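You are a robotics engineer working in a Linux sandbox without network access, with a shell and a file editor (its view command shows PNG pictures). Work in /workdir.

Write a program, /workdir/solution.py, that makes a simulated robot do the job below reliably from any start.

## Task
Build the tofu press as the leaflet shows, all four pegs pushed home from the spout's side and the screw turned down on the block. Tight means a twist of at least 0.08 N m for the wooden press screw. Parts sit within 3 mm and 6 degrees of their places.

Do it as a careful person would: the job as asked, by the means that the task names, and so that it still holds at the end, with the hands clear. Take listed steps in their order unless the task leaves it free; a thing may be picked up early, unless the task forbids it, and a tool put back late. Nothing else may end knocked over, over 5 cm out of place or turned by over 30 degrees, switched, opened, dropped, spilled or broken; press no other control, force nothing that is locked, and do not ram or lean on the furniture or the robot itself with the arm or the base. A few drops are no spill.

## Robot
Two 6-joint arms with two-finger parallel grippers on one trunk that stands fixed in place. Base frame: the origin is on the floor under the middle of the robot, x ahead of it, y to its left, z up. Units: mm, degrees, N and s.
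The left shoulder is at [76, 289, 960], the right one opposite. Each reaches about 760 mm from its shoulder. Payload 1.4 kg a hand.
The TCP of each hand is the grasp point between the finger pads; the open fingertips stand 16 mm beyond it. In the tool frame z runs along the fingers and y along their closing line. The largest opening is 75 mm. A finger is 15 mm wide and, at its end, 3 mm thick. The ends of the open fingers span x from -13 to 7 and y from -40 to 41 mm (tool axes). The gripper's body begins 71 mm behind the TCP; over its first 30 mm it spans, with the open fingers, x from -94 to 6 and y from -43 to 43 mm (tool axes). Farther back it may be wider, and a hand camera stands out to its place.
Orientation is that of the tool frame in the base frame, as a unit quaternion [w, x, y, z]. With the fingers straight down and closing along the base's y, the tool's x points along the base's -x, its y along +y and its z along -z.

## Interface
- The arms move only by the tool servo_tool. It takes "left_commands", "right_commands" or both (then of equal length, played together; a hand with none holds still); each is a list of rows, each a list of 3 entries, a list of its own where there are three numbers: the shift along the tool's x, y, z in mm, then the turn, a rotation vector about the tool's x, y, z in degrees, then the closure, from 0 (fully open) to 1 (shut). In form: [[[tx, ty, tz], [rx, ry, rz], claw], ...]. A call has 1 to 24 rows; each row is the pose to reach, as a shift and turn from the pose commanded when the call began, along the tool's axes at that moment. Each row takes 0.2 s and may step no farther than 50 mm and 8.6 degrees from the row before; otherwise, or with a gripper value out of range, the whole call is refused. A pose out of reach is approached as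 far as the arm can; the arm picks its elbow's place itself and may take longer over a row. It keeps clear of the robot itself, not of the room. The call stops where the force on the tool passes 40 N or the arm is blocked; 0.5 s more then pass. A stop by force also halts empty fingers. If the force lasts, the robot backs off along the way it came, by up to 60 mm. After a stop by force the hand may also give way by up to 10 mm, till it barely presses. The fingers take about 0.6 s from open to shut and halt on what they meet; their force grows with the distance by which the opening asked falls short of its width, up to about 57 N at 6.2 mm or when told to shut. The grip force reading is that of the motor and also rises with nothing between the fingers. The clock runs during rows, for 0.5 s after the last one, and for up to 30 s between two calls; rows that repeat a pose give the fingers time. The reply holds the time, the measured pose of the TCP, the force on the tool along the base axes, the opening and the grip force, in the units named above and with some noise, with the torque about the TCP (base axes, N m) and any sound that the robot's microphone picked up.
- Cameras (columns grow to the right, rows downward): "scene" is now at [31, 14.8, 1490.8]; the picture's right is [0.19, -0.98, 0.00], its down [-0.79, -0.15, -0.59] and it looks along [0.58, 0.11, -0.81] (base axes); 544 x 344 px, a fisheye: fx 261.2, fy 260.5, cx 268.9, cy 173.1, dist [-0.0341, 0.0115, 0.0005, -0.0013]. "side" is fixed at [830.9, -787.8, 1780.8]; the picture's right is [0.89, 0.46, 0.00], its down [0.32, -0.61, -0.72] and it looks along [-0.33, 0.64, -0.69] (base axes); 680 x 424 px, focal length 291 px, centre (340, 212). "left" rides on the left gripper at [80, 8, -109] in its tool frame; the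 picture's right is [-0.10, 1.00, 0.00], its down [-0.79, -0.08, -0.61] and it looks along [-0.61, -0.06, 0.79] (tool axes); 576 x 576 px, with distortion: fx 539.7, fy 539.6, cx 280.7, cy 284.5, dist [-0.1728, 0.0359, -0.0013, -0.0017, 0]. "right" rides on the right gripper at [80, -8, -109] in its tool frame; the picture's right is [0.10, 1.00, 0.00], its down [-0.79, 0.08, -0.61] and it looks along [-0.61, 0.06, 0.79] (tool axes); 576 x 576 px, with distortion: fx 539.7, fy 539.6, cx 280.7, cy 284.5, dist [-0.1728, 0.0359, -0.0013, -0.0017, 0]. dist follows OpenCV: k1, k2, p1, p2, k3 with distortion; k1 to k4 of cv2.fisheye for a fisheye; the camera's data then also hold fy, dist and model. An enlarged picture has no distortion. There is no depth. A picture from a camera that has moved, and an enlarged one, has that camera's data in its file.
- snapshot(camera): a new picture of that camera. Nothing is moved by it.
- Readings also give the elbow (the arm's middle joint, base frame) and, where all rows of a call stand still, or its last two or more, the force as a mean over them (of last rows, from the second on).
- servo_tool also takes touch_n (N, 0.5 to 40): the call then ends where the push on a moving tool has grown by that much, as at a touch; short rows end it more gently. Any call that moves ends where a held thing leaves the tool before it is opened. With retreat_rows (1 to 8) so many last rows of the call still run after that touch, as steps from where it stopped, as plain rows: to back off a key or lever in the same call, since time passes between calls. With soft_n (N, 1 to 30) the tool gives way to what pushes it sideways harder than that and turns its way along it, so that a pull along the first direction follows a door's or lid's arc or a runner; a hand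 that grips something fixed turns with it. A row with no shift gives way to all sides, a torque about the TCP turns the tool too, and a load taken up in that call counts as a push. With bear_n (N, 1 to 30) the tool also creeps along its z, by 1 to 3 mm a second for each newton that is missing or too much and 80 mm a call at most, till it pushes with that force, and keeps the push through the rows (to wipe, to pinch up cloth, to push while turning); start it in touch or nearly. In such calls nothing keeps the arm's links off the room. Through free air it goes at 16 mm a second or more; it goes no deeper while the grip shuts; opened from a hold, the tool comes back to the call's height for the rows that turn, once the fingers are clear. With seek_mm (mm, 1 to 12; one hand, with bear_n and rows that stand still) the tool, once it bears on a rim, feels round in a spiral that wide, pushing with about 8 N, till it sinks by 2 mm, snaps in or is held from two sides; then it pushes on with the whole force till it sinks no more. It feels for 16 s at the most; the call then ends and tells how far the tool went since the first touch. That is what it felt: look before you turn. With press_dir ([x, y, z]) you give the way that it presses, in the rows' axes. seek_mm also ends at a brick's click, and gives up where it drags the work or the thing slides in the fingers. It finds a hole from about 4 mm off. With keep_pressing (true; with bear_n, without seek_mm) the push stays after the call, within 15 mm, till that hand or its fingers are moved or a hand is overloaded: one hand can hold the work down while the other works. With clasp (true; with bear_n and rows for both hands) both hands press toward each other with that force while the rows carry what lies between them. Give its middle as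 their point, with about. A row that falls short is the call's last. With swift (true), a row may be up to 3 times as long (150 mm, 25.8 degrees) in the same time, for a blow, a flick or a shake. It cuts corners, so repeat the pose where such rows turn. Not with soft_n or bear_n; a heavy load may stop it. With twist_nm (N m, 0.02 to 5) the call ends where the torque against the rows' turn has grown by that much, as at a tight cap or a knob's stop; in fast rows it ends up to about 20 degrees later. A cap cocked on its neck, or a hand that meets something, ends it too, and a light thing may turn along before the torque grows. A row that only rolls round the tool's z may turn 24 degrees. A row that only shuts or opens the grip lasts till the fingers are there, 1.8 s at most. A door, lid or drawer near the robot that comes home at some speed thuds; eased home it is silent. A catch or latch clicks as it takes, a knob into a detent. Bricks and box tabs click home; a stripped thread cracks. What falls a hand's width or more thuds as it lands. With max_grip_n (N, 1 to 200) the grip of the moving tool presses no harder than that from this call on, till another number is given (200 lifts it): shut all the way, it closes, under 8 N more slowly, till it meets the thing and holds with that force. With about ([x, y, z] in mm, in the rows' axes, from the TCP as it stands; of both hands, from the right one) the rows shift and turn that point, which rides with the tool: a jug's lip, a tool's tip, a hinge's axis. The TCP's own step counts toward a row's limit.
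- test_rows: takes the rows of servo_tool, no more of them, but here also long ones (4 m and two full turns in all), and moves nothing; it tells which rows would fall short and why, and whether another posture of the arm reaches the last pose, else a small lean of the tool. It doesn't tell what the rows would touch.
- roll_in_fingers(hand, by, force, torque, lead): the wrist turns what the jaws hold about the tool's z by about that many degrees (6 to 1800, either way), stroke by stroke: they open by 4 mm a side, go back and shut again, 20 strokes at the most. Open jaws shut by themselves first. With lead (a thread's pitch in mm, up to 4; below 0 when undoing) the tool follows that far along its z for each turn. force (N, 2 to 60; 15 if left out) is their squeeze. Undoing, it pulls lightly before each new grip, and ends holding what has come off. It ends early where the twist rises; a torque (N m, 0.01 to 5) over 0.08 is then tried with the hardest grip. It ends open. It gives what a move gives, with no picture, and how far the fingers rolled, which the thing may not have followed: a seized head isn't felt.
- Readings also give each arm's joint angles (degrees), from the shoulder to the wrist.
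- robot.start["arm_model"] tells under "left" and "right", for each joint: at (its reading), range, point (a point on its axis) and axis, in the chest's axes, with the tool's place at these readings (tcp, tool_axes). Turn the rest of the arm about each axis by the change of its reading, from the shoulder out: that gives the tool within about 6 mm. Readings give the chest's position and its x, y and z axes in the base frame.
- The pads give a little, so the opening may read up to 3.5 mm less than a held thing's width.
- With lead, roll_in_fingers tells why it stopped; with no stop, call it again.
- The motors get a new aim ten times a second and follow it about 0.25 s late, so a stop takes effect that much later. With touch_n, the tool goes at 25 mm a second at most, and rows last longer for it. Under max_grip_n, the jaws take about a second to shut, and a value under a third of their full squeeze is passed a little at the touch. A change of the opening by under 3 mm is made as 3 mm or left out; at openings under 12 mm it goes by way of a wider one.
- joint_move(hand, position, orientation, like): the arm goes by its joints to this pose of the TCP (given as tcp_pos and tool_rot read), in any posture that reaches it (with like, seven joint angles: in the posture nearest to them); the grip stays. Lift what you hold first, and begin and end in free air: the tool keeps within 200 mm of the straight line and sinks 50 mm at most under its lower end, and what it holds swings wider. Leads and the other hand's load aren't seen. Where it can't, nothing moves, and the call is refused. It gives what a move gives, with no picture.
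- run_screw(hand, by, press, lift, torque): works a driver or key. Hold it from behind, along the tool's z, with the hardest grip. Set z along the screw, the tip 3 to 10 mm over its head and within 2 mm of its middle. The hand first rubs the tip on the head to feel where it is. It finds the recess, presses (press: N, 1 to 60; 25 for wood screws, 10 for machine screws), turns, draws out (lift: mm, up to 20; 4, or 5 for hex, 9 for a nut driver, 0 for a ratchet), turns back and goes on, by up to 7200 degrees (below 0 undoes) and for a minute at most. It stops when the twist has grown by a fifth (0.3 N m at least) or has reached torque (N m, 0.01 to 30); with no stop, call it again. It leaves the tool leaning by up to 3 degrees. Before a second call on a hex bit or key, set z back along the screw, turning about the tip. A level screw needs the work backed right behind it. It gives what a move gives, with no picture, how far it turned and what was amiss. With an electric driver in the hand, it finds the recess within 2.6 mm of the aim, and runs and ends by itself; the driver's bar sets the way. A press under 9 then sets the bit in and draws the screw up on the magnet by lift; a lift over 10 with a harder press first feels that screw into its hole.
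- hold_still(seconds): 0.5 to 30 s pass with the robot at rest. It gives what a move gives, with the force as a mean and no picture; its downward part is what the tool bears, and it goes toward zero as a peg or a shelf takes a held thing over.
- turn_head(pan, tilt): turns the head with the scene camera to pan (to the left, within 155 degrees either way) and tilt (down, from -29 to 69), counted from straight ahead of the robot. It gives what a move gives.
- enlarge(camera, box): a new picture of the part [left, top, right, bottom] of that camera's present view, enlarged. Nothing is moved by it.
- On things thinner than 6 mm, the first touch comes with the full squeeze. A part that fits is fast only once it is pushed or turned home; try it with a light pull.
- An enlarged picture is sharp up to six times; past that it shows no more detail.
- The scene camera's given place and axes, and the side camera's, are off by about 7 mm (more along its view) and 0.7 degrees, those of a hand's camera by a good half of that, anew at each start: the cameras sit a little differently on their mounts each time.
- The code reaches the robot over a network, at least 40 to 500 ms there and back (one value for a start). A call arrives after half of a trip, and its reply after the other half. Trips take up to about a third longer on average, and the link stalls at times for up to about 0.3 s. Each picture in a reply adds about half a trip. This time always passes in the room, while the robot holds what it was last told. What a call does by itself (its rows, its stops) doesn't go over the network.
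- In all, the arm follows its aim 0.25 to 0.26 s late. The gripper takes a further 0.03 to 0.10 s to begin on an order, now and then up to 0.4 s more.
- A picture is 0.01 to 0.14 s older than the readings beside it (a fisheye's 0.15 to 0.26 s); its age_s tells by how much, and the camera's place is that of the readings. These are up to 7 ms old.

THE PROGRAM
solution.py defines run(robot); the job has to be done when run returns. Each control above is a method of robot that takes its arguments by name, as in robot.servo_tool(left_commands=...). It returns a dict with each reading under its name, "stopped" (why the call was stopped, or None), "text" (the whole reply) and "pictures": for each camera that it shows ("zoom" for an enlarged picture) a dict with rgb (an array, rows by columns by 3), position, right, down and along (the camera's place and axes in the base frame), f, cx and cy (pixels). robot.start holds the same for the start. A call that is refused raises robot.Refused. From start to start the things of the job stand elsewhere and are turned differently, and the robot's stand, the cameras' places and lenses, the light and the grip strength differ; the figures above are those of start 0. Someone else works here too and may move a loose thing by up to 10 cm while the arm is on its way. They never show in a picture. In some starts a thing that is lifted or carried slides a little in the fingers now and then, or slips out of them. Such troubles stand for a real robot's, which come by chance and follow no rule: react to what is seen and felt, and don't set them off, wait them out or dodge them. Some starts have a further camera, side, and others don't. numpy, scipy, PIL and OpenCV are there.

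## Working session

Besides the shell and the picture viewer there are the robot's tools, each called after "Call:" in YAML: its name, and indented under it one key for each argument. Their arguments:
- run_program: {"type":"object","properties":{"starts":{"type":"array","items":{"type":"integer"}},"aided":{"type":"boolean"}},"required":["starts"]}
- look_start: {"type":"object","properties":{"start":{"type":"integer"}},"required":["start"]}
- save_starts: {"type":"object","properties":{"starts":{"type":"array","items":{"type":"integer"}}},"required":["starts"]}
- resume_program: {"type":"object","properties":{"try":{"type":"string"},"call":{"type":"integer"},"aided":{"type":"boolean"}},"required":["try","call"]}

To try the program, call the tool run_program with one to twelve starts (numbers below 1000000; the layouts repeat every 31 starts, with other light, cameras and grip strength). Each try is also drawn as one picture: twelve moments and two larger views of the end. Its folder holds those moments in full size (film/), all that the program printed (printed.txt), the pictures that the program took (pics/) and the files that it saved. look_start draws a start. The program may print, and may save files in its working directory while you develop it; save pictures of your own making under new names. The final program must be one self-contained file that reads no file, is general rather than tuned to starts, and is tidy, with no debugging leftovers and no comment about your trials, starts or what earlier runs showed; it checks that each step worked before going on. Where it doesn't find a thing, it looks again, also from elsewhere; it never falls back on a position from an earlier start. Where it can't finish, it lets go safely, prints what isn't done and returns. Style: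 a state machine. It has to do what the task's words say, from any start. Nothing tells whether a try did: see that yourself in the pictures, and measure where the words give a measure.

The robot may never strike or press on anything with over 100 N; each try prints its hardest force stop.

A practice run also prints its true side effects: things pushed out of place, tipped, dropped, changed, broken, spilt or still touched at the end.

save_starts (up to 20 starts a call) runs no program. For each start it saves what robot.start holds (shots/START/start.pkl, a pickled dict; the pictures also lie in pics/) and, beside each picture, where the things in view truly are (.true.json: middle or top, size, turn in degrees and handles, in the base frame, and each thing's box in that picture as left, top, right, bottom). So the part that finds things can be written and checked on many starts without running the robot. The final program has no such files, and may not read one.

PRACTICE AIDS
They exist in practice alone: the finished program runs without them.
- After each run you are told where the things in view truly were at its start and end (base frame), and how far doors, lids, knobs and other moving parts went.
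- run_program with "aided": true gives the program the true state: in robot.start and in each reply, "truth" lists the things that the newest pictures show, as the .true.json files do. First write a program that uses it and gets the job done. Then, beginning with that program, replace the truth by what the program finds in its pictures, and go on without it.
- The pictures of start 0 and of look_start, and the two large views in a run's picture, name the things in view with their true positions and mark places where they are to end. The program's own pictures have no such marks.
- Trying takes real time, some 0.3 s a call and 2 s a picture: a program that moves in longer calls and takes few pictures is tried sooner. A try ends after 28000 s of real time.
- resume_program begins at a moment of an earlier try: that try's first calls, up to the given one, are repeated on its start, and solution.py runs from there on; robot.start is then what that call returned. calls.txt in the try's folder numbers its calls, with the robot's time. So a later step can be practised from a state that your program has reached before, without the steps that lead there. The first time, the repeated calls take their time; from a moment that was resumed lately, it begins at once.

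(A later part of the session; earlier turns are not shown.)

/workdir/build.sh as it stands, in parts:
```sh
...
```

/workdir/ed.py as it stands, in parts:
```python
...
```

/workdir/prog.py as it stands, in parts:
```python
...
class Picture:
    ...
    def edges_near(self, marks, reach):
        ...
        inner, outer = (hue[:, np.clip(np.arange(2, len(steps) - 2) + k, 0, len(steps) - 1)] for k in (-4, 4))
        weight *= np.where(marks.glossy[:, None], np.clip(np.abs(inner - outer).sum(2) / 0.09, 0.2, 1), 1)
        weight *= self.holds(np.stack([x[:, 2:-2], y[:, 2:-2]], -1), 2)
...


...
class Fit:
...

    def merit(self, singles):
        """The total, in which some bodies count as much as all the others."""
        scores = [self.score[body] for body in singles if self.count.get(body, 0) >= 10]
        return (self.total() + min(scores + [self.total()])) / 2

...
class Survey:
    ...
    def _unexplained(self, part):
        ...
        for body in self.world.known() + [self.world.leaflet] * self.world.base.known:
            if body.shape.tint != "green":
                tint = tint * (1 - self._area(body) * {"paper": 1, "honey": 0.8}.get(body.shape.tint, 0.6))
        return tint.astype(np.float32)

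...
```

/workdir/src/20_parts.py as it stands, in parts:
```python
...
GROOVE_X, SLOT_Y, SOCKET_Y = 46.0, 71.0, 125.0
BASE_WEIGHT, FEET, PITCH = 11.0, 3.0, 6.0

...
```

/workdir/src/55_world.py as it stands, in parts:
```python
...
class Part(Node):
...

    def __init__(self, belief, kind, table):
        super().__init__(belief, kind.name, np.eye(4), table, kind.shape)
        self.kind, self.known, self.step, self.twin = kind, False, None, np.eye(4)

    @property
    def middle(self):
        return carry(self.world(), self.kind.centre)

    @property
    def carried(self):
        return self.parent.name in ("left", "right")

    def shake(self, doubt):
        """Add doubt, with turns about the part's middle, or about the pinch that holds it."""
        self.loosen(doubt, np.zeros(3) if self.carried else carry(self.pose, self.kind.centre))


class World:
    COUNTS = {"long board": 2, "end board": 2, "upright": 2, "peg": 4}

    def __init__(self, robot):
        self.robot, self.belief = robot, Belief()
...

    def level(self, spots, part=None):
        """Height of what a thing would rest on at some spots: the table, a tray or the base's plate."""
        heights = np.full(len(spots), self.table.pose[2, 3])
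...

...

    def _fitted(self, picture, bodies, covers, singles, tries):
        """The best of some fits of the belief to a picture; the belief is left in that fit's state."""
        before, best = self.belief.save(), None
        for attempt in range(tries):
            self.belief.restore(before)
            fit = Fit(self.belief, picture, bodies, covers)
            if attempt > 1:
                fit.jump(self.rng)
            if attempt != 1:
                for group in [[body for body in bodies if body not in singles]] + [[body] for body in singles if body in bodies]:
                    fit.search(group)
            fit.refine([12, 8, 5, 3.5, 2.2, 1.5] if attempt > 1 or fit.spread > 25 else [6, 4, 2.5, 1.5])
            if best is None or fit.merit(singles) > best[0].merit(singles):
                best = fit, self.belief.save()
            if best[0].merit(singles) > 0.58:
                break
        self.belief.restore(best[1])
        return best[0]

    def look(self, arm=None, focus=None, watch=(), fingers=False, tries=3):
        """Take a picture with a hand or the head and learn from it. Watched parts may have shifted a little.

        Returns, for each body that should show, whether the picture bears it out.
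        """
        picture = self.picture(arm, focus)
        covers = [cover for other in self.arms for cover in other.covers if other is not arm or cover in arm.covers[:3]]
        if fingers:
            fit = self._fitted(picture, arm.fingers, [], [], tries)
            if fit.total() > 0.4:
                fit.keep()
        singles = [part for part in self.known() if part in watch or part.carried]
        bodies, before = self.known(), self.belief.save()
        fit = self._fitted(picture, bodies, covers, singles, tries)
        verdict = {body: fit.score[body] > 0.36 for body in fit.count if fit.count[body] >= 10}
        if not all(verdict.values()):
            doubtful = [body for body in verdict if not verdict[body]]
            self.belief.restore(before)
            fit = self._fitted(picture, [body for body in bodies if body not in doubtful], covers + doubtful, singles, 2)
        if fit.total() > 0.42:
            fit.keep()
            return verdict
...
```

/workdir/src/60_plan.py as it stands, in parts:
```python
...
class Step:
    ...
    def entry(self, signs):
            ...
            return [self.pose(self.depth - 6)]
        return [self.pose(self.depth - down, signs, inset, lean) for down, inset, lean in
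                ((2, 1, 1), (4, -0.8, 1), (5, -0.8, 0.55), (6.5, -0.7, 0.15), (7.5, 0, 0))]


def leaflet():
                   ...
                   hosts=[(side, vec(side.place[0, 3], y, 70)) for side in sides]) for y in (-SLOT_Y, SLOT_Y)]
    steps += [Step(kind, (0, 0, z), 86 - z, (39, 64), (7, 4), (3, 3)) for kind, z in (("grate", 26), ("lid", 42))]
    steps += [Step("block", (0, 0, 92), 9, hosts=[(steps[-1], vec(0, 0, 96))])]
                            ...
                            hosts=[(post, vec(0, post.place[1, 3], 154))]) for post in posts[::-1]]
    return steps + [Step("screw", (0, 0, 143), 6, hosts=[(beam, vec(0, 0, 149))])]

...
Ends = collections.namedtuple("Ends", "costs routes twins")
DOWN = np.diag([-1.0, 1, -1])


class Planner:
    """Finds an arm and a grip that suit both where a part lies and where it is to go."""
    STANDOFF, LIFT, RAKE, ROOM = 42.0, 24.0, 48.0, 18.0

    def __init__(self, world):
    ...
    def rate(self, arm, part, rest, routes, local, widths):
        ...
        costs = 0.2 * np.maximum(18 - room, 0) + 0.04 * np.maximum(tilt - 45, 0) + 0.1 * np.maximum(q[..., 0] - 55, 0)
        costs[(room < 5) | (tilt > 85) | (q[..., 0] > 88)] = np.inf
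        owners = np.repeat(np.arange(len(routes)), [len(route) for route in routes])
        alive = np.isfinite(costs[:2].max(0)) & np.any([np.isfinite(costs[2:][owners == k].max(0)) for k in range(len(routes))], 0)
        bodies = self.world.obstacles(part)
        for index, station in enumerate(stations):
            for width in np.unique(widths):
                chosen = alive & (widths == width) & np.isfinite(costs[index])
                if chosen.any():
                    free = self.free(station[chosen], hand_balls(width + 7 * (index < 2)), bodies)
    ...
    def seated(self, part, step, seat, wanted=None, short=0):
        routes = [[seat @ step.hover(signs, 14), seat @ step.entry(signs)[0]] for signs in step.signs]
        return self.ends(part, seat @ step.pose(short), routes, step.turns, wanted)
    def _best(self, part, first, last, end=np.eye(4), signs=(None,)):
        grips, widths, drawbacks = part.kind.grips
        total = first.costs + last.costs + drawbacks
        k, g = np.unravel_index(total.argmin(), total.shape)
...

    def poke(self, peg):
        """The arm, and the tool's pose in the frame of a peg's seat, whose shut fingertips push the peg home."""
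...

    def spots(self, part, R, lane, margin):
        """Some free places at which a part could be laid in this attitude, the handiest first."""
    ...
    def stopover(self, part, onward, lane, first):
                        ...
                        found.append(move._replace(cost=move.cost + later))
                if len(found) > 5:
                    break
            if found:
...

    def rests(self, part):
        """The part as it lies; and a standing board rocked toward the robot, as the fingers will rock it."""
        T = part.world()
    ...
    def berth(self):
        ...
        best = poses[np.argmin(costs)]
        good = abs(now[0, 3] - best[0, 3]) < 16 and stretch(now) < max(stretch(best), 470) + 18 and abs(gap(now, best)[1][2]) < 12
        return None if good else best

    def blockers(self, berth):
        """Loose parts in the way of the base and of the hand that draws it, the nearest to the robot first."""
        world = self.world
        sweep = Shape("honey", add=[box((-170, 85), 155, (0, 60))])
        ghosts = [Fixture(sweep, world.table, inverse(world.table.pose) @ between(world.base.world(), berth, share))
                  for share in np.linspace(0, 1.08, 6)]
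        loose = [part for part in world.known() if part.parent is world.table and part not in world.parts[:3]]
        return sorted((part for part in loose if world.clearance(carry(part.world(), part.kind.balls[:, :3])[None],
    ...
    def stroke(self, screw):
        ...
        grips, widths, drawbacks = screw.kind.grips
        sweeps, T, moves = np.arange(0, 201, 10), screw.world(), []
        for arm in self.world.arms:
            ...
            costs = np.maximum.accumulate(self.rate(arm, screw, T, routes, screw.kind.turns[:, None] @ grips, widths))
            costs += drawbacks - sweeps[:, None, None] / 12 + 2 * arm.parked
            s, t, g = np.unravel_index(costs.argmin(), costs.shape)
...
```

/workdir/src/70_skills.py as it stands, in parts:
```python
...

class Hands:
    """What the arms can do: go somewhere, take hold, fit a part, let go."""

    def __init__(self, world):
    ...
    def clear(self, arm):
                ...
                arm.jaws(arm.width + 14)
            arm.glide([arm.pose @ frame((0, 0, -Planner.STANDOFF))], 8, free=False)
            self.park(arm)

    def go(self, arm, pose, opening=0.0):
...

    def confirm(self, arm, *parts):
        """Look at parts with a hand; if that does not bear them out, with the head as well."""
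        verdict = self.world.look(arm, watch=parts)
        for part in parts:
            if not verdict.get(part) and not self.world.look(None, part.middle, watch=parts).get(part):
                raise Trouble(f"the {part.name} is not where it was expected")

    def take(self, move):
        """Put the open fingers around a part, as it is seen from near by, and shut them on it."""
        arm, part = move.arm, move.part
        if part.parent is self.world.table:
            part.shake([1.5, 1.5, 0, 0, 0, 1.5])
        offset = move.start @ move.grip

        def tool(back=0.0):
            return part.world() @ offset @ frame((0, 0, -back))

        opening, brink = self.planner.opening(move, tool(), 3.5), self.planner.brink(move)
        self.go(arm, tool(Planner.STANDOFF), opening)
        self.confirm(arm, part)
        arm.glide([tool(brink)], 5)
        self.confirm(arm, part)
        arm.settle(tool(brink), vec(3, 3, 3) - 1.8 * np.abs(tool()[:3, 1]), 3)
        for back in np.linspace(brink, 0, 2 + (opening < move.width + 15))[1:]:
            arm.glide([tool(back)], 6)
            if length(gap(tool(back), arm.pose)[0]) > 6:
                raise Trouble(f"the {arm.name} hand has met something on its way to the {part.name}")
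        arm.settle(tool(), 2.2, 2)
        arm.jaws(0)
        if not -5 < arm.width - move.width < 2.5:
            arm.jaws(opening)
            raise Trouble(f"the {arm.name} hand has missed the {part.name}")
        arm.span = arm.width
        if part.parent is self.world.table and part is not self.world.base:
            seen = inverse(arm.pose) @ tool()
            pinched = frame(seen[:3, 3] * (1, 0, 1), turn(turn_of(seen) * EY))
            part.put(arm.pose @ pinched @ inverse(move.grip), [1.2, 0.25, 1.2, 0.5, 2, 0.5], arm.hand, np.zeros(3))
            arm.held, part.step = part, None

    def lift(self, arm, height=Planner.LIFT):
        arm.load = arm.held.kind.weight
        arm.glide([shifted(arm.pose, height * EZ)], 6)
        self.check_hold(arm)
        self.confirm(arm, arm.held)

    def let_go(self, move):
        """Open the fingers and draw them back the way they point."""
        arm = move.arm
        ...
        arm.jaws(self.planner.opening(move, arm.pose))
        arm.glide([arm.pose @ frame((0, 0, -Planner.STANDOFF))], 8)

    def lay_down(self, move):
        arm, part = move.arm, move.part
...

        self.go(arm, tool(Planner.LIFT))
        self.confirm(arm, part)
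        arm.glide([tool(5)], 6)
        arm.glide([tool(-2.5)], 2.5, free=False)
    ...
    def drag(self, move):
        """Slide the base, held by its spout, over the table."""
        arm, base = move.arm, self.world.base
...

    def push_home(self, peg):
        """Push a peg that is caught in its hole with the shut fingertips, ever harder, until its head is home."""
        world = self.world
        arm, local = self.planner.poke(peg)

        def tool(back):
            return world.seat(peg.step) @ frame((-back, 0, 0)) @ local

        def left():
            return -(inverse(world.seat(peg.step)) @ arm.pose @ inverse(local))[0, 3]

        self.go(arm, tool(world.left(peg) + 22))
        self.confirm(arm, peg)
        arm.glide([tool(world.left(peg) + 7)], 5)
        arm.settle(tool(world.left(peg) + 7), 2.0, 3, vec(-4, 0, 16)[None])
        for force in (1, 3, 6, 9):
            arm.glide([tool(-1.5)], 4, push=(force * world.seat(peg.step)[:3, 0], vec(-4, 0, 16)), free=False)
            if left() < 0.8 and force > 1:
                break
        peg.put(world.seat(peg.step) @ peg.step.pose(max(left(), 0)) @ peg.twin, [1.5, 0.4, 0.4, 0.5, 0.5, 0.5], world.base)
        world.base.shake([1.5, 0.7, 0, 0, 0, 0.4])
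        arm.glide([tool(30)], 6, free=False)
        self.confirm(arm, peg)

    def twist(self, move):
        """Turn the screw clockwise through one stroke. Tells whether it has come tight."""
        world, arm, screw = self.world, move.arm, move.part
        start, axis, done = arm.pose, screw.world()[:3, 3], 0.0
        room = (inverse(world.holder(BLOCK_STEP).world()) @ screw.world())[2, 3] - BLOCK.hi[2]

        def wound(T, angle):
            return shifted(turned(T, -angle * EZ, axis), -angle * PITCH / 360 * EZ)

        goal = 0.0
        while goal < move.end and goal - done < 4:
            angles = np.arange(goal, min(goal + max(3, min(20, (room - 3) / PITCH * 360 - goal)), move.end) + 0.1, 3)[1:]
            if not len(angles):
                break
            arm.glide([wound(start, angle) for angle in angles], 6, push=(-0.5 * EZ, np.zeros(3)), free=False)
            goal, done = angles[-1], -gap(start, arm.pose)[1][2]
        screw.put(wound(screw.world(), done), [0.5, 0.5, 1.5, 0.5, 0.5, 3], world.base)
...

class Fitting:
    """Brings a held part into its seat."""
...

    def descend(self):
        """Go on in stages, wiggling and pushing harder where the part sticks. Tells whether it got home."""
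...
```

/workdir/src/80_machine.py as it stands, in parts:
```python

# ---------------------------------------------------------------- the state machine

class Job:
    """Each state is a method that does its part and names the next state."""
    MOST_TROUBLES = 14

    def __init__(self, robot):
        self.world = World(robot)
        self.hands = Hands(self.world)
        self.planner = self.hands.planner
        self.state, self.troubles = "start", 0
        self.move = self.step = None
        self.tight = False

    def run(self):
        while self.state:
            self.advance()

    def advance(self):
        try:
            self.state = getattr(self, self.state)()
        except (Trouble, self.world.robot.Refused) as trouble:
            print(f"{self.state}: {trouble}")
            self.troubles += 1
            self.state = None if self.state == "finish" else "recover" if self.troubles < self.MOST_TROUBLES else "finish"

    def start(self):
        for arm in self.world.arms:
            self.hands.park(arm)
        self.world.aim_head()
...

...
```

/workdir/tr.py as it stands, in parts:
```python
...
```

```bash
cd /workdir && awk '$1>=489 && $1<=500' runs/015_start8/dev.txt | cut -c1-200 | sed 's/bias \[[^]]*\]//'; python tr.py 015_start8 screw 1 520
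```

```text
 489  827.0   look left 0.3s left:86 base:81 beam:68 uprig:68 lid:77 long:82 end:74 block:45 peg:62 hand [1.2 1.  0.2][-0.  -0.   0.1] | 
 489  827.0 SEATED peg [ 1.3  0.2 -0.5] [-0.  -0.1 -0.1]
 489  827.0 CHOOSE
 489  827.0 PLAN screw right cost 5.1 w57 [ 380.3 -516.4  754.8] [ 0.1  0.2 -1. ] step 14 (1, 1) 0
 489  827.0 FETCH
 490  831.9     move l 17 err [-0.2  0.2  2.7] [ 0.3 -0.3 -0.1]   F [-0.6 -0.7 -1.1]  w 35.7
 492  838.2     move r 22 err [-1.6  1.8 -2.5] [0.2 0.4 0.2]   F [ 0.4  0.  -0.6]  w 74.5
 493  838.2   look right 0.2s screw:49 hand [2.9 0.  3.4][-0.1 -0.3  0.1] | screw[ 0.5 -1.5 -1. ][-0.1  0.  -0.9]
 494  840.5     move r 5 err [ 0.4 -1.4 -0.1] [-0.2 -0.1  0.2]   F [-0.3  0.2  0.8]  w 74.5
 495  840.5   look right 0.2s screw:56 hand [ 2.1 -0.   1.6][-0.1 -0.1 -0.1] | 
 496  842.0     move r 1 err [ 0.3 -1.3  0.9] [-0.2 -0.2  0.1]   F [ 0.1  0.5 -0.4]  w 74.5
 497  843.6     move r 4 err [-1.4  0.3  8.5] [0.3 0.2 0.1]   F [-1.1 -0.3  3.9]  w 74.3
 497  843.6 TROUBLE: the right hand has met something on its way to the screw
 497  843.6 TROUBLE
 497  843.6 RECOVER
 499  846.7     move r 6 err [-0.5 -2.3 -1.8] [-0.2 -0.2 -0.3]   F [ 1.7 -1.2  1.1]  w 74.5
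 500  852.2     move r 23 err [-0.8 -1.3  0.1] [ 0.  -0.2 -0.5]   F [ 0.2 -0.2 -0.2]  w 74.5
1 384,52,749/57/90
51 385,54,749/57/90
52 386,54,770/57/90
54 412,-481,845/-26/90
55 394,-500,776/-30/90
57 396,-494,754/-30/88
58 396,-494,750/-30/88
59 397,-494,750/-30/88
60 397,-494,749/-30/90
```

```bash
cd /workdir && cat v.sh sh.py; ./v.sh 015_start8 493 512 400; ls runs/015_start8/ov | tail -12
```

```text
#!/bin/bash
# v.sh dir from to : the dev log between two call numbers
awk -v a=$2 -v b=${3:-99999} '$1>=a && $1<=b' runs/$1/dev.txt | sed 's/bias \[[^]]*\]//; s/np.float64//; s/   */  /g' | cut -c1-${4:-200}
import sys,cv2,lg
d=sys.argv[1]; cols=int(sys.argv[2]); sc=float(sys.argv[3])
import glob
ims=[cv2.imread(sorted(glob.glob('runs/%s/ov/%04d*.jpg'%(d,int(n))))[0])[:,:,::-1] for n in sys.argv[4:]]
ims=[cv2.resize(i,None,fx=576/i.shape[0],fy=576/i.shape[0],interpolation=cv2.INTER_AREA) for i in ims]
lg.sheet(ims,cols,'m',sc)
 493  838.2  look right 0.2s screw:49 hand [2.9 0.  3.4][-0.1 -0.3  0.1] | screw[ 0.5 -1.5 -1. ][-0.1  0.  -0.9]
 494  840.5  move r 5 err [ 0.4 -1.4 -0.1] [-0.2 -0.1  0.2]  F [-0.3  0.2  0.8]  w 74.5
 495  840.5  look right 0.2s screw:56 hand [ 2.1 -0.  1.6][-0.1 -0.1 -0.1] | 
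 496  842.0  move r 1 err [ 0.3 -1.3  0.9] [-0.2 -0.2  0.1]  F [ 0.1  0.5 -0.4]  w 74.5
 497  843.6  move r 4 err [-1.4  0.3  8.5] [0.3 0.2 0.1]  F [-1.1 -0.3  3.9]  w 74.3
 497  843.6 TROUBLE: the right hand has met something on its way to the screw
 497  843.6 TROUBLE
 497  843.6 RECOVER
 499  846.7  move r 6 err [-0.5 -2.3 -1.8] [-0.2 -0.2 -0.3]  F [ 1.7 -1.2  1.1]  w 74.5
 500  852.2  move r 23 err [-0.8 -1.3  0.1] [ 0.  -0.2 -0.5]  F [ 0.2 -0.2 -0.2]  w 74.5
 504  852.2  survey 1s missing [] moved [('screw', array([-0.7,  2.7,  2.4]))]
 504  852.2 CHOOSE
 504  852.2 PLAN screw right cost 4.1 w57 [ 377.8 -518.1  755. ] [ 0.3  0.4 -0.9] step 14 (1, 1) 0
 504  852.2 FETCH
 506  861.5  move r 23 err [ 0.5  0.6 -1.4] [-0.1 -0.2  0.3]  F [ 2.1 -2.6 -0.7]  w 74.5
 507  861.5  look right 0.2s screw:58 hand [-0.1 -0.5 -0.6][ 0.1  0.2 -0.1] | screw[1.7 0.6 0. ][-0.2  0.1 -1.7]
 508  863.6  move r 4 err [-1.3  1.8 -1.2] [0.3 0.3 0.2]  F [-0.9 -1.  -0.1]  w 74.5
 509  863.6  look right 0.2s screw:56 hand [1.6 0.2 0.3][-0.  0.  -0.1] | 
 510  865.1  move r 1 err [ 0.  0.3 -1.5] [-0.3 -0.2  0.1]  F [ 0.6 -1.2  0.3]  w 74.5
 511  866.7  move r 4 err [-3.4 -1.3  7.1] [ 0.6  0.2 -0.4]  F [-3.1  0.7  4.2]  w 74.3
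 511  866.7 TROUBLE: the right hand has met something on its way to the screw
 511  866.7 TROUBLE
 511  866.7 RECOVER
0479.jpg
0484.jpg
0485.jpg
0489.jpg
0493.jpg
0495.jpg
0504_s.jpg
0507.jpg
0509.jpg
0519_s.jpg
0522.jpg
0524.jpg
```

View /workdir/pics/m.png

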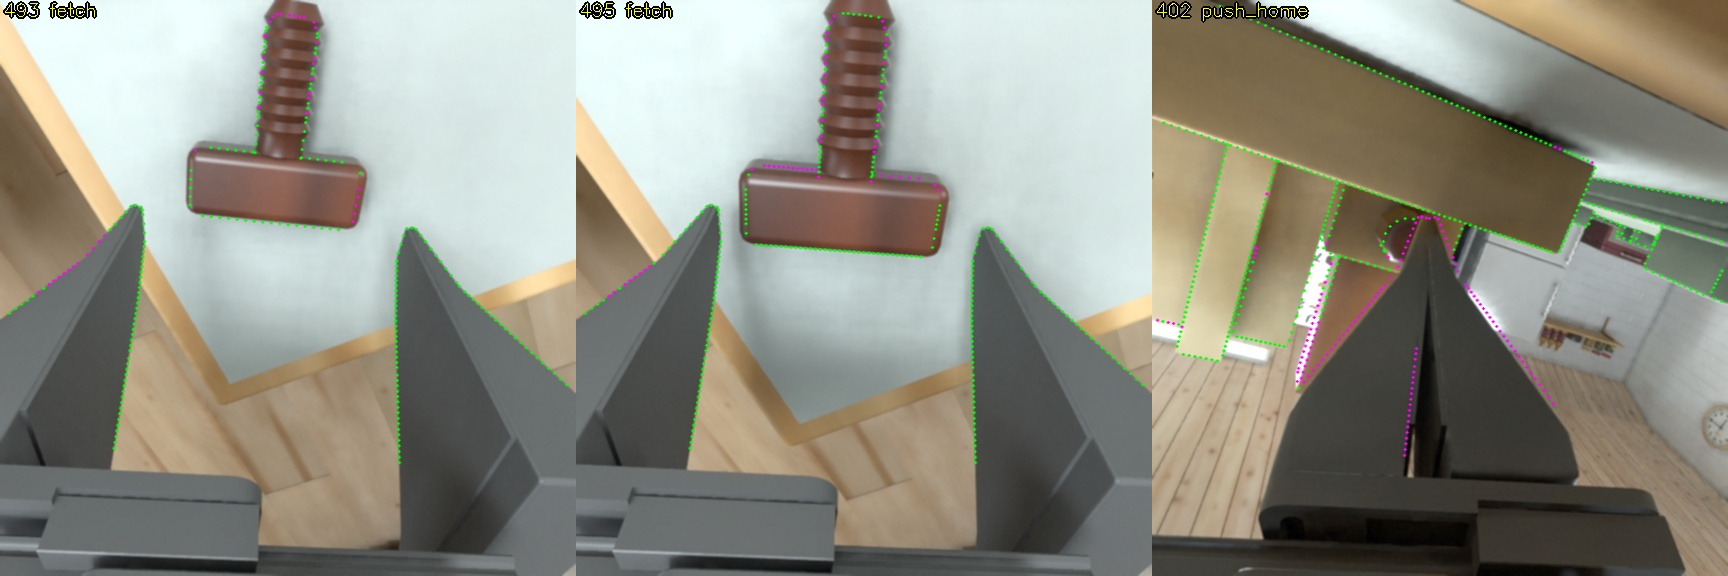

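```bash
cd /workdir && rm -rf src_bak2 && cp -r src src_bak2 && cat > e_a.py <<'EOF'
from ed import sub
# ---- parts
sub('20', "BASE_WEIGHT, FEET, PITCH = 11.0, 3.0, 6.0", "BASE_WEIGHT, FEET, PITCH = 11.0, 3.0, 2.0")
sub('30', "/ 0.09, 0.2, 1), 1)", "/ 0.09, 0.4, 1), 1)")
# ---- survey
sub('50', """            if body.shape.tint != "green":
""", """            if body.shape.tint != "green" and part not in body.chain():
""")
# ---- world
sub('55', """        self.kind, self.known, self.step, self.twin = kind, False, None, np.eye(4)
""", """        self.kind, self.known, self.step, self.twin = kind, False, None, np.eye(4)
        self.grudges, self.origin = 0.0, None
""")
sub('55', """    def shake(self, doubt):
""", """    @property
    def slack(self):
        \"\"\"How far the part may have strayed without anything having been felt.\"\"\"
        if self.carried:
            return [4, 0.1, 4, 0.5, 7, 0.5]
        tilt = 0.1 if self.name == "base" else 3
        return [2.0] * 6 if self.step else [4, 4, tilt / 6, tilt, tilt, 1.5 + tilt]

    def shake(self, doubt):
""")
sub('55', """    COUNTS = {"long board": 2, "end board": 2, "upright": 2, "peg": 4}
""", """    COUNTS = {"long board": 2, "end board": 2, "upright": 2, "peg": 4}
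    SEEN, SURE = 0.36, 0.52
""")
sub('55', """    def level(self, spots, part=None):
""", """    def astray(self, part):
        \"\"\"Whether a fitted part is clearly off its place; a peg or the screw may still be on its way in.\"\"\"
        off = inverse(self.seat(part.step)) @ part.world() @ inverse(part.twin)
        shift, rot = carry(off, part.kind.centre) - part.kind.centre, turn_of(off)
        if part.shape.tint == "red":
            tilt = np.degrees(np.arccos(min(part.step.way @ off[:3, :3] @ part.step.way, 1)))
            shift, rot = shift * (1 - np.abs(part.step.way) * (part.name != "block")), vec(tilt)
        return length(shift) > 4.5 or length(rot) > 9

    def headroom(self):
        \"\"\"How far the screw's tip is over the block.\"\"\"
        return (self.holder(STEPS[-1]).pose - self.holder(BLOCK_STEP).pose)[2, 3] - BLOCK.hi[2]

    def loose(self, part, known):
        \"\"\"Take it that a part is neither held nor fitted.\"\"\"
        part.put(part.world(), np.ones(6), self.table)
        part.known, part.step = known, None

    def level(self, spots, part=None):
""")
old = open('src/55_world.py').read()
i = old.index("    def _fitted(self, picture")
new = old[:i] + '''    def _fitted(self, picture, bodies, covers, singles, tries):
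        """The best of some fits of the belief to a picture; the belief is left in that fit's state.

        If watched parts or the base still fit poorly after the usual tries, two more allow for their having strayed.
        """
        singles = [part for part in singles if part in bodies]
        before, best, suspects = self.belief.save(), (-1, None, None), []
        for attempt in range(tries + 2):
            self.belief.restore(before)
            wide = attempt >= tries
            for part in suspects * wide:
                part.shake(part.slack)
            fit = Fit(self.belief, picture, bodies, covers)
            if 1 < attempt != tries:
                fit.jump(self.rng)
            if attempt != 1:
                for group in [[body for body in bodies if body not in singles]] + [[part] for part in singles]:
                    fit.search(group)
            fit.refine([12, 8, 5, 3.5, 2.2, 1.5] if attempt > 1 or fit.spread > 25 else [6, 4, 2.5, 1.5])
            if fit.merit(singles) - 0.06 * wide > best[0]:
                best = fit.merit(singles) - 0.06 * wide, fit, self.belief.save()
                suspects = [part for part, score in fit.scores().items() if score < self.SURE and part in singles + [self.base]]
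            if not suspects and (best[0] > 0.58 or attempt >= tries - 1):
                break
        self.belief.restore(best[2])
        return best[1]

    def look(self, arm=None, focus=None, watch=(), fingers=False, tries=3):
        """Take a picture with a hand or the head and learn from it. Watched parts may have shifted a little.

        Returns, for each body that should show, how well the picture bears it out.
        """
        picture = self.picture(arm, focus)
        covers = [cover for other in self.arms for cover in other.covers if other is not arm or cover in arm.covers[:3]]
        if fingers:
            fit = self._fitted(picture, arm.fingers, [], [], tries)
            if fit.total() > 0.4:
                fit.keep()
        singles = [part for part in self.known() if part in watch or part.carried]
        bodies, before = self.known(), self.belief.save()
        fit = self._fitted(picture, bodies, covers, singles, tries)
        scores = fit.scores()
        doubtful = [body for body in scores if scores[body] < self.SEEN]
        if doubtful:
            self.belief.restore(before)
            fit = self._fitted(picture, [body for body in bodies if body not in doubtful], covers + doubtful, singles, 2)
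        if fit.total() > 0.42:
            fit.keep()
            return scores
        self.belief.restore(before)
        return dict.fromkeys(scores, 0.0)

    def inspect(self):
        """Look at the press with the head. The latest parts count as loose again if they are not in their places."""
        fitted = [part for part in map(self.holder, STEPS) if part]
        latest = fitted[-(len(fitted) if len(fitted) < 5 else 1):]
        pegs = [part for part in fitted if part.name == "peg"]
        for part in fitted:
            part.shake([1.5 if part in pegs else 0.4, 0.4, 0.6, 0.4, 0.4, 0.4])
        views = [self.look(None, carry(self.base.world(), vec(0, y, 90)), watch=latest + pegs) for y in (-70, 70)]
        for part in latest:
            score = max((view[part] for view in views if part in view), default=self.SURE)
            if score < 0.7 * self.SEEN or score > self.SURE and self.astray(part):
                self.loose(part, score > self.SURE)

    def suppose(self, part, step, least):
        """Try whether a part that is missing has found a step's place by itself."""
        part.put(self.seat(step), np.ones(6), self.base)
        part.known, part.step, part.twin = True, step, np.eye(4)
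        score = self.look(None, part.middle, watch=[part]).get(part, 0)
        if score < least or self.astray(part):
            self.loose(part, score > self.SURE)
'''
open('src/55_world.py', 'w').write(new)
sub('30', """    def merit(self, singles):
        \"\"\"The total, in which some bodies count as much as all the others.\"\"\"
        scores = [self.score[body] for body in singles if self.count.get(body, 0) >= 10]
""", """    def scores(self):
        \"\"\"The score of each body of which enough is in view.\"\"\"
        return {body: self.score[body] for body in self.count if self.count[body] >= 10}

    def merit(self, singles):
        \"\"\"The total, in which some bodies count as much as all the others.\"\"\"
        scores = [score for body, score in self.scores().items() if body in singles]
""")
# ---- plan
sub('60', """        return [self.pose(self.depth - down, signs, inset, lean) for down, inset, lean in
                ((2, 1, 1), (4, -0.8, 1), (5, -0.8, 0.55), (6.5, -0.7, 0.15), (7.5, 0, 0))]
""", """        bite = max((self.corner * np.radians(self.lean))[self.lean > 0].min(), 2) if self.kind.name in ("grate", "lid") else 2
        return [self.pose(self.depth - bite - down, signs, inset, lean) for down, inset, lean in
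                ((0, 1, 1), (2, -0.8, 1), (3, -0.8, 0.55), (4.5, -0.7, 0.15), (5.5, 0, 0))]
""")
sub('60', """        bite = max((self.corner * np.radians(self.lean))[self.lean > 0].min(), 2) if self.kind.name in ("grate", "lid") else 2
""", """        bite = max((self.corner * np.radians(self.lean))[self.lean > 0].min(), 2)
""")
sub('60', "(39, 64), (7, 4), (3, 3))", "(39, 64), (8, 5), (3, 3))")
sub('60', """Step("screw", (0, 0, 143), 6,""", """Step("screw", (0, 0, 134), 15,""")
sub('60', "costs[(room < 5) |", "costs[(room < 6.5) |")
sub('60', """        bodies = self.world.obstacles(part)
        for index, station in enumerate(stations):
""", """        bodies = self.world.obstacles(part)
        for index, station in enumerate(stations):
            if index == 2:
                bodies = [body for body in bodies if part not in body.chain()]
""")
sub('60', "routes = [[seat @ step.hover(signs, 14), seat @ step.entry(signs)[0]] for signs in step.signs]",
    "routes = [[seat @ T for T in [step.hover(signs, 14)] + step.entry(signs)[::4]] for signs in step.signs]")
sub('60', "total = first.costs + last.costs + drawbacks", "total = first.costs + last.costs + drawbacks + part.grudges")
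old = open('src/60_plan.py').read()
i, j = old.index("    def poke(self, peg):"), old.index("    def spots(self, part")
new = old[:i] + '''    def _handiest(self, part, stations, openings, drawbacks):
        """Among columns of tool poses near a part, the one that an empty hand reaches best: the arm and the column."""
        bodies = self.world.obstacles(part)
        free = np.min([self.free(poses, hand_balls(opening), bodies) for poses, opening in zip(stations, openings)], 0)
        rooms = np.array([arm.solve(stations)[1].min(0) for arm in self.world.arms])
        costs = np.where((rooms > 5) & (free > 1), 0.2 * np.maximum(22 - rooms, 0) + np.maximum(6 - free, 0) + drawbacks, np.inf)
        if np.isinf(costs.min()):
            raise Trouble(f"the {part.name} is out of reach")
        k, column = np.unravel_index(costs.argmin(), costs.shape)
        return self.world.arms[k], column

    def poke(self, peg):
        """The arm, and the tool's pose in the frame of a peg's seat, whose shut fingertips push the peg home."""
        angles = np.array(list(itertools.product(range(-45, 46, 15), (-24, -12, 0, 12, 24), (50, 60, 70, 80))))
        R = about(0, angles[:, 0]) @ about(2, angles[:, 1]) @ about(1, -angles[:, 2]) @ DOWN
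        local = frames(-R @ FINGERTIP, R)
        stations = np.array([self.world.seat(peg.step) @ frame((-back, 0, 0)) @ local for back in (0, 26, 50)])
        arm, column = self._handiest(peg, stations, (0, self.PEEK, self.PEEK), np.abs(angles - (0, 0, 72)) @ (0.01, 0.05, 0.08))
        return arm, local[column]

    def crank(self, screw):
        """The arm, and the tool's attitude, whose shut fingertips can circle the screw's handle."""
        angles = np.array(list(itertools.product(range(-60, 61, 10), (15, 22, 30, 38, 46))))
        R = about(2, angles[:, 0]) @ about(1, -angles[:, 1]) @ DOWN
        circle = carry(screw.world(), SCREW.hi * EZ) + self.CRANK * about(2, np.arange(0, 360, 60))[:, :, 0]
        stations = np.array([frames(point + height * EZ - R @ (FINGERTIP - 12 * EZ), R) for height in (-6, 30) for point in circle])
        arm, column = self._handiest(screw, stations, np.repeat((0, self.PEEK), len(circle)), 0.06 * np.abs(angles[:, 1] - 22))
        return arm, R[column]

    def viewpoint(self, part):
        """The arm, and a pose of its tool, from which the hand's camera sees a part from near by."""
        angles = np.array(list(itertools.product(range(-90, 91, 15), (-15, 0, 15, 30), (85, 120))))
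        R = about(2, angles[:, 0]) @ about(1, -angles[:, 1]) @ DOWN
        poses = frames(part.middle - angles[:, 2:] * (R @ vec(-0.75, 0, 0.66)), R)
        arm, column = self._handiest(part, poses[None], [Arm.OPEN], self.world.rng.uniform(0, 2, len(poses)))
        return arm, poses[column]

''' + old[j:]
open('src/60_plan.py', 'w').write(new)
sub('60', "DOWN = np.diag([-1.0, 1, -1])\n", "DOWN, FINGERTIP = np.diag([-1.0, 1, -1]), vec(-4, 0, 16)\n")
sub('60', "    STANDOFF, LIFT, RAKE, ROOM = 42.0, 24.0, 48.0, 18.0\n", "    STANDOFF, LIFT, ROOM, CRANK = 42.0, 24.0, 18.0, 25.0\n    RAKE, PEEK = 48.0, 34.0\n")
sub('60', """                if len(found) > 5:
""", """                if len(found) > 5 and min(move.cost for move in found) < 8 + len(found) / 10:
""")
sub('60', """    def rests(self, part):
""", """    def aside(self, move):
        \"\"\"A move that lays a part down with the grip that holds it now.\"\"\"
        grips = move.part.kind.grips[0]
        costs = np.full((2, len(grips)), np.inf)
        costs[self.world.arms.index(move.arm), (grips == move.grip).all((1, 2))] = 0
        first = Ends(costs, np.zeros(costs.shape, int), np.broadcast_to(np.eye(4), costs.shape + (4, 4)))
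        return self.stopover(move.part, costs, self.lane(), first)

    @staticmethod
    def resent(move):
        \"\"\"Make the grips that are like a failed one less welcome.\"\"\"
        grips, widths, _ = move.part.kind.grips
        move.part.grudges = move.part.grudges + 1.5 * (widths == move.width) * (grips[:, :3, 2] @ move.grip[:3, 2] > 0.9)

    def rests(self, part):
""")
sub('60', """        good = abs(now[0, 3] - best[0, 3]) < 16 and stretch(now) < max(stretch(best), 470) + 18 and abs(gap(now, best)[1][2]) < 12
""", """        leeway = 30 if world.holder(STEPS[0]) else 17
        good = max(abs(now[0, 3] - best[0, 3]), stretch(now) - max(stretch(best), 470), 1.5 * abs(gap(now, best)[1][2])) < leeway
""")
sub('60', "sweeps, T, moves = np.arange(0, 201, 10), screw.world(), []", "sweeps, T, moves = np.arange(0, 101, 10), screw.world(), []")
sub('60', "costs += drawbacks - sweeps[:, None, None] / 12 + 2 * arm.parked", "costs += drawbacks + screw.grudges - sweeps[:, None, None] / 16")
EOF
python e_a.py && cat > e_b.py <<'EOF'
from ed import sub
sub('70', '''        verdict = self.world.look(arm, watch=parts)
        for part in parts:
            if not verdict.get(part) and not self.world.look(None, part.middle, watch=parts).get(part):
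                raise Trouble(f"the {part.name} is not where it was expected")
''', '''        world = self.world
        if world.look(arm, watch=[part]).get(part, 0) < world.SEEN:
            if world.look(None, part.middle, watch=[part]).get(part, 0) < world.SEEN:
                raise Trouble(f"the {part.name} is not where it was expected")
''')
sub('70', '''    def confirm(self, arm, *parts):
        """Look at parts with a hand; if that does not bear them out, with the head as well."""
''', '''    def confirm(self, arm, part):
        """Look at a part with a hand; if that does not bear it out, with the head as well."""
''')
old = open('src/70_skills.py').read()
i, j = old.index("    def take(self, move):"), old.index("    def lift(self, arm")
new = old[:i] + '''    def take(self, move):
        """Put the open fingers around a part, as it is seen from near by, and shut them on it.

        Tells whether it did; it does not if the part turns out to lie otherwise than the plan had it.
        """
        arm, part = move.arm, move.part
        if part.parent is self.world.table:
            part.shake([1.5, 1.5, 0, 0, 0, 1.5])
        offset, planned = move.start @ move.grip, carry(part.world(), part.kind.probes)

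        def tool(back=0.0):
            return part.world() @ offset @ frame((0, 0, -back))

        opening, brink = self.planner.opening(move, tool(), 3.5), self.planner.brink(move)
        self.go(arm, tool(Planner.STANDOFF), opening)
        self.confirm(arm, part)
        if np.abs(carry(part.world(), part.kind.probes) - planned).max() > 9:
            return False
        arm.glide([tool(brink)], 5)
        self.confirm(arm, part)
        arm.settle(tool(brink), vec(3, 3, 3) - 1.8 * np.abs(tool()[:3, 1]), 3)
        for back in np.linspace(brink, 0, 2 + (opening < move.width + 15))[1:]:
            arm.glide([tool(back)], 6)
            short = length(gap(tool(back), arm.pose)[0])
            if short > np.clip(brink - back - 9, 6, 10):
                raise Trouble(f"the {arm.name} hand has met something on its way to the {part.name}")
        arm.settle(tool(0 if short < 6 else short + 1), 2.2, 2)
        arm.jaws(0)
        if not -5 < arm.width - move.width < 2.5:
            arm.jaws(opening)
            raise Trouble(f"the {arm.name} hand has missed the {part.name}")
        arm.span = arm.width
        if part.parent is self.world.table and part is not self.world.base:
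            seen = inverse(arm.pose) @ tool()
            pinched = frame(seen[:3, 3] * (1, 0, 1), turn(turn_of(seen) * EY))
            part.put(arm.pose @ pinched @ inverse(move.grip), [1.2, 0.25, max(short - 3, 1.2), 0.5, 2, 0.5], arm.hand, np.zeros(3))
            arm.held, part.origin = part, part.world()
        return True

''' + old[j:]
i, j = new.index("    def push_home(self, peg):"), new.index("class Fitting:")
new = new[:i] + '''    def push_home(self, peg):
        """Push a peg that is caught in its hole with the shut fingertips, ever harder, until its head is home."""
        world = self.world
        arm, local = self.planner.poke(peg)

        def tool(back):
            return world.seat(peg.step) @ frame((-back, 0, 0)) @ local

        def left():
            return -(inverse(world.seat(peg.step)) @ arm.pose @ inverse(local))[0, 3]

        self.go(arm, tool(world.left(peg) + 26), Planner.PEEK)
        self.confirm(arm, peg)
        arm.jaws(0)
        arm.glide([tool(world.left(peg) + 7)], 5)
        arm.settle(tool(world.left(peg) + 7), 2.0, 3, FINGERTIP[None])
        for force in (1, 3, 6, 9):
            arm.glide([tool(-1.5)], 4, push=(force * world.seat(peg.step)[:3, 0], FINGERTIP), free=False)
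            if left() < 0.8 and force > 1:
                break
        rest = np.clip(left(), 0, max(world.left(peg), 0))
        peg.put(world.seat(peg.step) @ peg.step.pose(rest) @ peg.twin, [1.5, 0.4, 0.4, 0.5, 0.5, 0.5], world.base)
        world.base.shake([1.5, 0.7, 0, 0, 0, 0.4])
        arm.glide([tool(rest + 26)], 6, free=False)
        arm.jaws(Planner.PEEK)
        self.confirm(arm, peg)

    def wind(self, screw):
        """Lead the screw's handle round with the shut fingertips, by some turns. Tells whether it sank freely."""
        world, pad = self.world, FINGERTIP - 12 * EZ
        arm, R = self.planner.crank(screw)

        def tool(angle, height=0.0):
            point = carry(wound(screw.world(), angle), vec(Planner.CRANK, 0, SCREW.hi[2] + height))
            return frame(point - R @ pad, R)

        self.go(arm, tool(0, 30), Planner.PEEK)
        self.confirm(arm, screw)
        arm.jaws(0)
        arm.glide([tool(0, 16)], 6)
        arm.settle(tool(0, 16), 2.0, 2)
        arm.glide([tool(0)], 6)
        room, goal, lag = world.headroom(), 0, 0.0
        while goal < 360 * np.clip((room - 1.5) / PITCH, 1.25, 3.5) and lag < 32:
            arm.glide([tool(goal + angle) for angle in (15, 30, 45, 60)], 8, free=False)
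            goal += 60
            lag = heading(carry(inverse(wound(screw.world(), goal)), carry(arm.pose, pad)))
        arm.glide([tool(goal - lag - 12), tool(goal - lag - 12, 30)], 6, free=False)
        screw.put(wound(screw.world(), goal - lag - 48), [0.5, 0.5, 2, 0.5, 0.5, 10], world.base)
        arm.jaws(Planner.PEEK)
        self.confirm(arm, screw)
        return lag < 32 and room - world.headroom() > 0.4 * PITCH * goal / 360

    def twist(self, move):
        """Turn the screw on by the wrist, a little at a time. The soft wrist lags behind once the screw is tight."""
        arm, screw = move.arm, move.part
        grip, goal, done = inverse(screw.world()) @ arm.pose, 0.0, 0.0
        while goal < move.end and goal - done < self.TIGHT_LAG:
            goal = done + self.TIGHT_LAG + 1
            arm.glide([wound(screw.world(), goal) @ grip], 6, push=(-0.5 * EZ, np.zeros(3)), free=False)
            done = -gap(screw.world() @ grip, arm.pose)[1][2]
        screw.put(wound(screw.world(), done), [0.5, 0.5, 1.5, 0.5, 0.5, 3], self.world.base)
        self.let_go(move)
        self.confirm(arm, screw)
        return goal - done >= self.TIGHT_LAG


''' + new[j:]
i = new.index("    def descend(self):")
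new = new[:i] + '''    def peck(self, gate):
        """Set the part down lightly on a gate's edges, a little to one side and the other, until it passes."""
        for offset in ((0, 0, 0), (1.4, 0.4, 0), (-1.4, -0.4, 0)):
            offset = offset + self.world.rng.normal(0, 0.5, 3) * (1, 0.6, 0)
            self.press([shifted(self.step.pose(gate + up), offset) for up in (3, 2.5, -6)], 0, 3)
            if self.left() < gate - 4:
                break

    def descend(self):
        """Go on in stages; where the part sticks, peck or wiggle and push harder. Tells whether it got home."""
        step, end = self.step, self.move.short
        stalls, stage, best = 0, 9, self.left()
        while stalls < (3 if best > step.depth - 3 else 5):
            before = self.left()
            gate = max([gate for gate in step.gates if gate < before + 4], default=-np.inf)
            goal = max(before - stage, end - 1, gate - 6)
            if not stalls:
                self.press([step.pose(goal)], 1.0 * (goal < end))
            elif self.part.name == "end board" and before < gate + 3:
                self.peck(gate)
            else:
                self.press(self.wiggle(max(before - 3, end - 1), 1.5 + min(stalls, 3)), 0.6 + stalls, 3)
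            free = best - self.left() > (2.5 if stalls else max(0.6 * (before - goal), 2.5))
            stalls, stage, best = 0 if free else stalls + 1, 18 if free and not stalls else 9, min(best, self.left())
            if stalls % 2 or self.left() < end + 3:
                self.part.shake([0.5, 0.1, 0.5, 0.3, 1, 0.3])
                self.world.base.shake([0.4, 0.4, 0, 0, 0, 0.15])
                self.observe()
                if self.left() < end + 2 + 0.5 * stalls:
                    return True
        return self.part.name == "peg" and self.left() < step.shorts[-1] + 4

    def withdraw(self):
        self.arm.glide([self.tool(self.step.pose(max(self.left(), self.step.depth + 3)))], 5, free=False)

    def attempt(self):
        """One try from the hover; the part is drawn back out unless it got home."""
        home = False
        self.align()
        try:
            self.enter()
            home = self.descend()
        finally:
            if not home:
                self.withdraw()
        return home

    def run(self):
        self.hands.go(self.arm, self.tool(self.step.hover(self.signs, 14)))
        self.hands.confirm(self.arm, self.part)
        if not any(self.attempt() for _ in range(4)):
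            raise Trouble(f"the {self.part.name} does not go in")
        home = self.world.seat(self.step) @ self.step.pose(max(self.left(), 0) * (self.part.name == "peg")) @ self.move.end
        self.part.put(between(self.part.world(), home, 0.7), [0.6, 0.6, 1.0, 0.5, 0.5, 0.5], self.world.base)
        self.part.step, self.part.twin, self.part.grudges = self.step, self.move.end, 0.0
        self.hands.let_go(self.move)
        self.hands.confirm(self.arm, self.part)
'''
open('src/70_skills.py', 'w').write(new)
sub('70', '''class Hands:
    """What the arms can do: go somewhere, take hold, fit a part, let go."""
''', '''def wound(T, angle):
    """The screw's pose after a clockwise turn."""
    return shifted(turned(T, -angle * EZ), -angle * PITCH / 360 * EZ)


class Hands:
    """What the arms can do: go somewhere, take hold, fit a part, let go."""
    TIGHT_LAG = 2.2
''')
sub('70', '''        arm.glide([arm.pose @ frame((0, 0, -Planner.STANDOFF))], 8)

    def lay_down''', '''        arm.glide([arm.pose @ frame((0, 0, -Planner.STANDOFF))], 8, free=False)

    def lay_down''')
sub('70', '''        self.go(arm, tool(Planner.LIFT))
        self.confirm(arm, part)
''', '''        self.go(arm, tool(Planner.LIFT))
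        self.world.look(arm)
''')
sub('70', "Slide the base, held by its spout, over the table.", "Slide the base, held by a socket, over the table.")
open('src/80_machine.py', 'w').write('''

# ---------------------------------------------------------------- the state machine

class Job:
    """Each state is a method that does its part and names the next state. Any trouble leads to recover."""
    MOST_TROUBLES, MOST_STATES = 16, 400

    def __init__(self, robot):
        self.world = World(robot)
        self.hands = Hands(self.world)
        self.planner = self.hands.planner
        self.state, self.troubles, self.fumbles, self.states = "start", 0, 0, 0
        self.move = self.step = None
        self.snug = self.tight = False

    def run(self):
        while self.state:
            self.advance()
        self.report()

    def advance(self):
        self.states += 1
        try:
            self.state = getattr(self, self.state)()
        except (Trouble, self.world.robot.Refused, ValueError, IndexError, cv2.error) as trouble:
            print(f"{self.state}: {trouble}")
            if self.state in ("fetch", "fit", "lay_down", "tighten") and isinstance(self.move, Move):
                self.planner.resent(self.move)
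            self.troubles += 1
            self.state = "recover" if self.troubles < self.MOST_TROUBLES + 5 else None

    def report(self):
        missing = [f"{step.kind.name} not fitted" for step in STEPS if not self.world.holder(step)]
        missing += ["peg not home"] * len(self.proud(3)) + ["screw not tight"] * (not self.tight)
        print("Not done: " + ", ".join(missing) if missing else "The press is built and its screw is tight.")

    def proud(self, by):
        return [part for part in self.world.parts if part.name == "peg" and part.step and self.world.left(part) > by]

    def start(self):
        for arm in self.world.arms:
            self.hands.park(arm)
        self.world.aim_head()
        self.world.survey()
        return "calibrate"

    def calibrate(self):
        """Learn how each camera sits on its hand and how the joints are off, by looking at the fingers and the kit."""
        world = self.world
        x, y, z = world.base.middle
        for arm in world.arms:
            for out, yaw, tilt, opening in ((60, 0, 0, 75), (40, 45, 15, 25), (-110, -35, 25, 50)):
                R = turn(yaw * arm.side * EZ) @ turn(-tilt * EY) @ DOWN
                self.hands.go(arm, frame((min(x - 170, 400), y - arm.side * (170 + out), z + 150), R), opening)
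                world.look(arm, fingers=True, tries=8)
        return "choose"

    def choose(self):
        """Plan the next move: push a peg home, bring the base to its berth, or take the leaflet's next step."""
        world, planner = self.world, self.planner
        self.move, self.fumbles = None, 0
        if self.troubles >= self.MOST_TROUBLES or self.states > self.MOST_STATES:
            return "finish"
        if self.proud(2.2 if self.tight else 1.3):
            return "push_home"
        if self.tight:
            return "finish"
        if not world.base.known:
            raise Trouble("the base is not found")
        berth = planner.berth()
        if berth is not None:
            for part in planner.blockers(berth)[:1]:
                step = next(step for step in STEPS if step.kind is part.kind and not world.holder(step))
                self.move, self.step = planner.toward(part, step, berth)
                return self.chosen(part)
            self.move, self.step = planner.haul(berth), None
            if self.move:
                return "fetch"
        step = next((step for step in STEPS if not world.holder(step)), None)
        if step is None:
            return "tighten" if self.snug else "wind"
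        parts = [part for part in world.known() if part.kind is step.kind and part.parent is world.table]
        if not parts:
            self.step = step
            return "search"
        for part in sorted(parts, key=lambda part: part.middle[0]):
            self.move, self.step = planner.toward(part, step)
            if self.move:
                return "fetch"
        return self.chosen(min(parts, key=lambda part: part.middle[0]))

    def chosen(self, part):
        if self.move:
            return "fetch"
        self.move = self.planner.hook(part)
        if self.move is None:
            raise Trouble(f"the {part.name} is out of reach")
        return "rake"

    def search(self):
        """The next step's part is not found on the table: it may have fallen into its place."""
        part = next(part for part in self.world.parts if part.kind is self.step.kind and not part.known)
        for arm in self.world.arms:
            self.hands.park(arm)
        self.world.suppose(part, self.step, self.world.SEEN + 0.08)
        if not part.known:
            raise Trouble(f"no {part.name} is found")
        return "choose"

    def rake(self):
        self.hands.rake(*self.move)
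        return "choose"

    def fetch(self):
        if not self.hands.take(self.move):
            return "choose"
        if self.move.part is self.world.base:
            return "drag"
        self.hands.lift(self.move.arm)
        return "fit" if self.step else "lay_down"

    def drag(self):
        self.hands.drag(self.move)
        return "choose"

    def lay_down(self):
        self.hands.lay_down(self.move)
        return "choose"

    def fit(self):
        Fitting(self.hands, self.move, self.step).run()
        return "choose"

    def push_home(self):
        peg = max(self.proud(0), key=self.world.left)
        self.hands.push_home(peg)
        if peg in self.proud(2.2 if self.tight else 1.3):
            raise Trouble("the peg does not go home")
        return "choose"

    def wind(self):
        self.snug = not self.hands.wind(self.world.holder(STEPS[-1]))
        return "inspect"

    def tighten(self):
        self.move = self.planner.stroke(self.world.holder(STEPS[-1]))
        if self.hands.take(self.move):
            self.tight = self.hands.twist(self.move)
            self.snug = self.world.headroom() < 1
        if self.tight and self.world.headroom() > 4:
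            self.tight = False
            raise Trouble("the screw sticks over the block")
        return "inspect"

    def inspect(self):
        for arm in self.world.arms:
            self.hands.park(arm)
        self.world.inspect()
        return "choose"

    def recover(self):
        """Lay down what a hand still holds, get the hands clear and take stock."""
        for arm in self.world.arms:
            if arm.held and (arm.width < arm.span - 2.5 or self.fumbles > 1):
                self.world.loose(arm.held, False)
            elif arm.held:
                return "put_down"
            self.hands.clear(arm)
        self.world.survey()
        return "inspect"

    def put_down(self):
        """Lay a part down at a free place, or else where it came from."""
        self.fumbles += 1
        self.move = (self.fumbles < 2 and self.planner.aside(self.move)) or self.move._replace(end=self.move.part.origin)
        self.hands.lay_down(self.move)
        return "recover"

    def finish(self):
        for arm in self.world.arms:
            self.hands.clear(arm)


def run(robot):
    Job(robot).run()
''')
EOF
python e_b.py && ./build.sh && python -c "import prog"
```

```text
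(no output)
```

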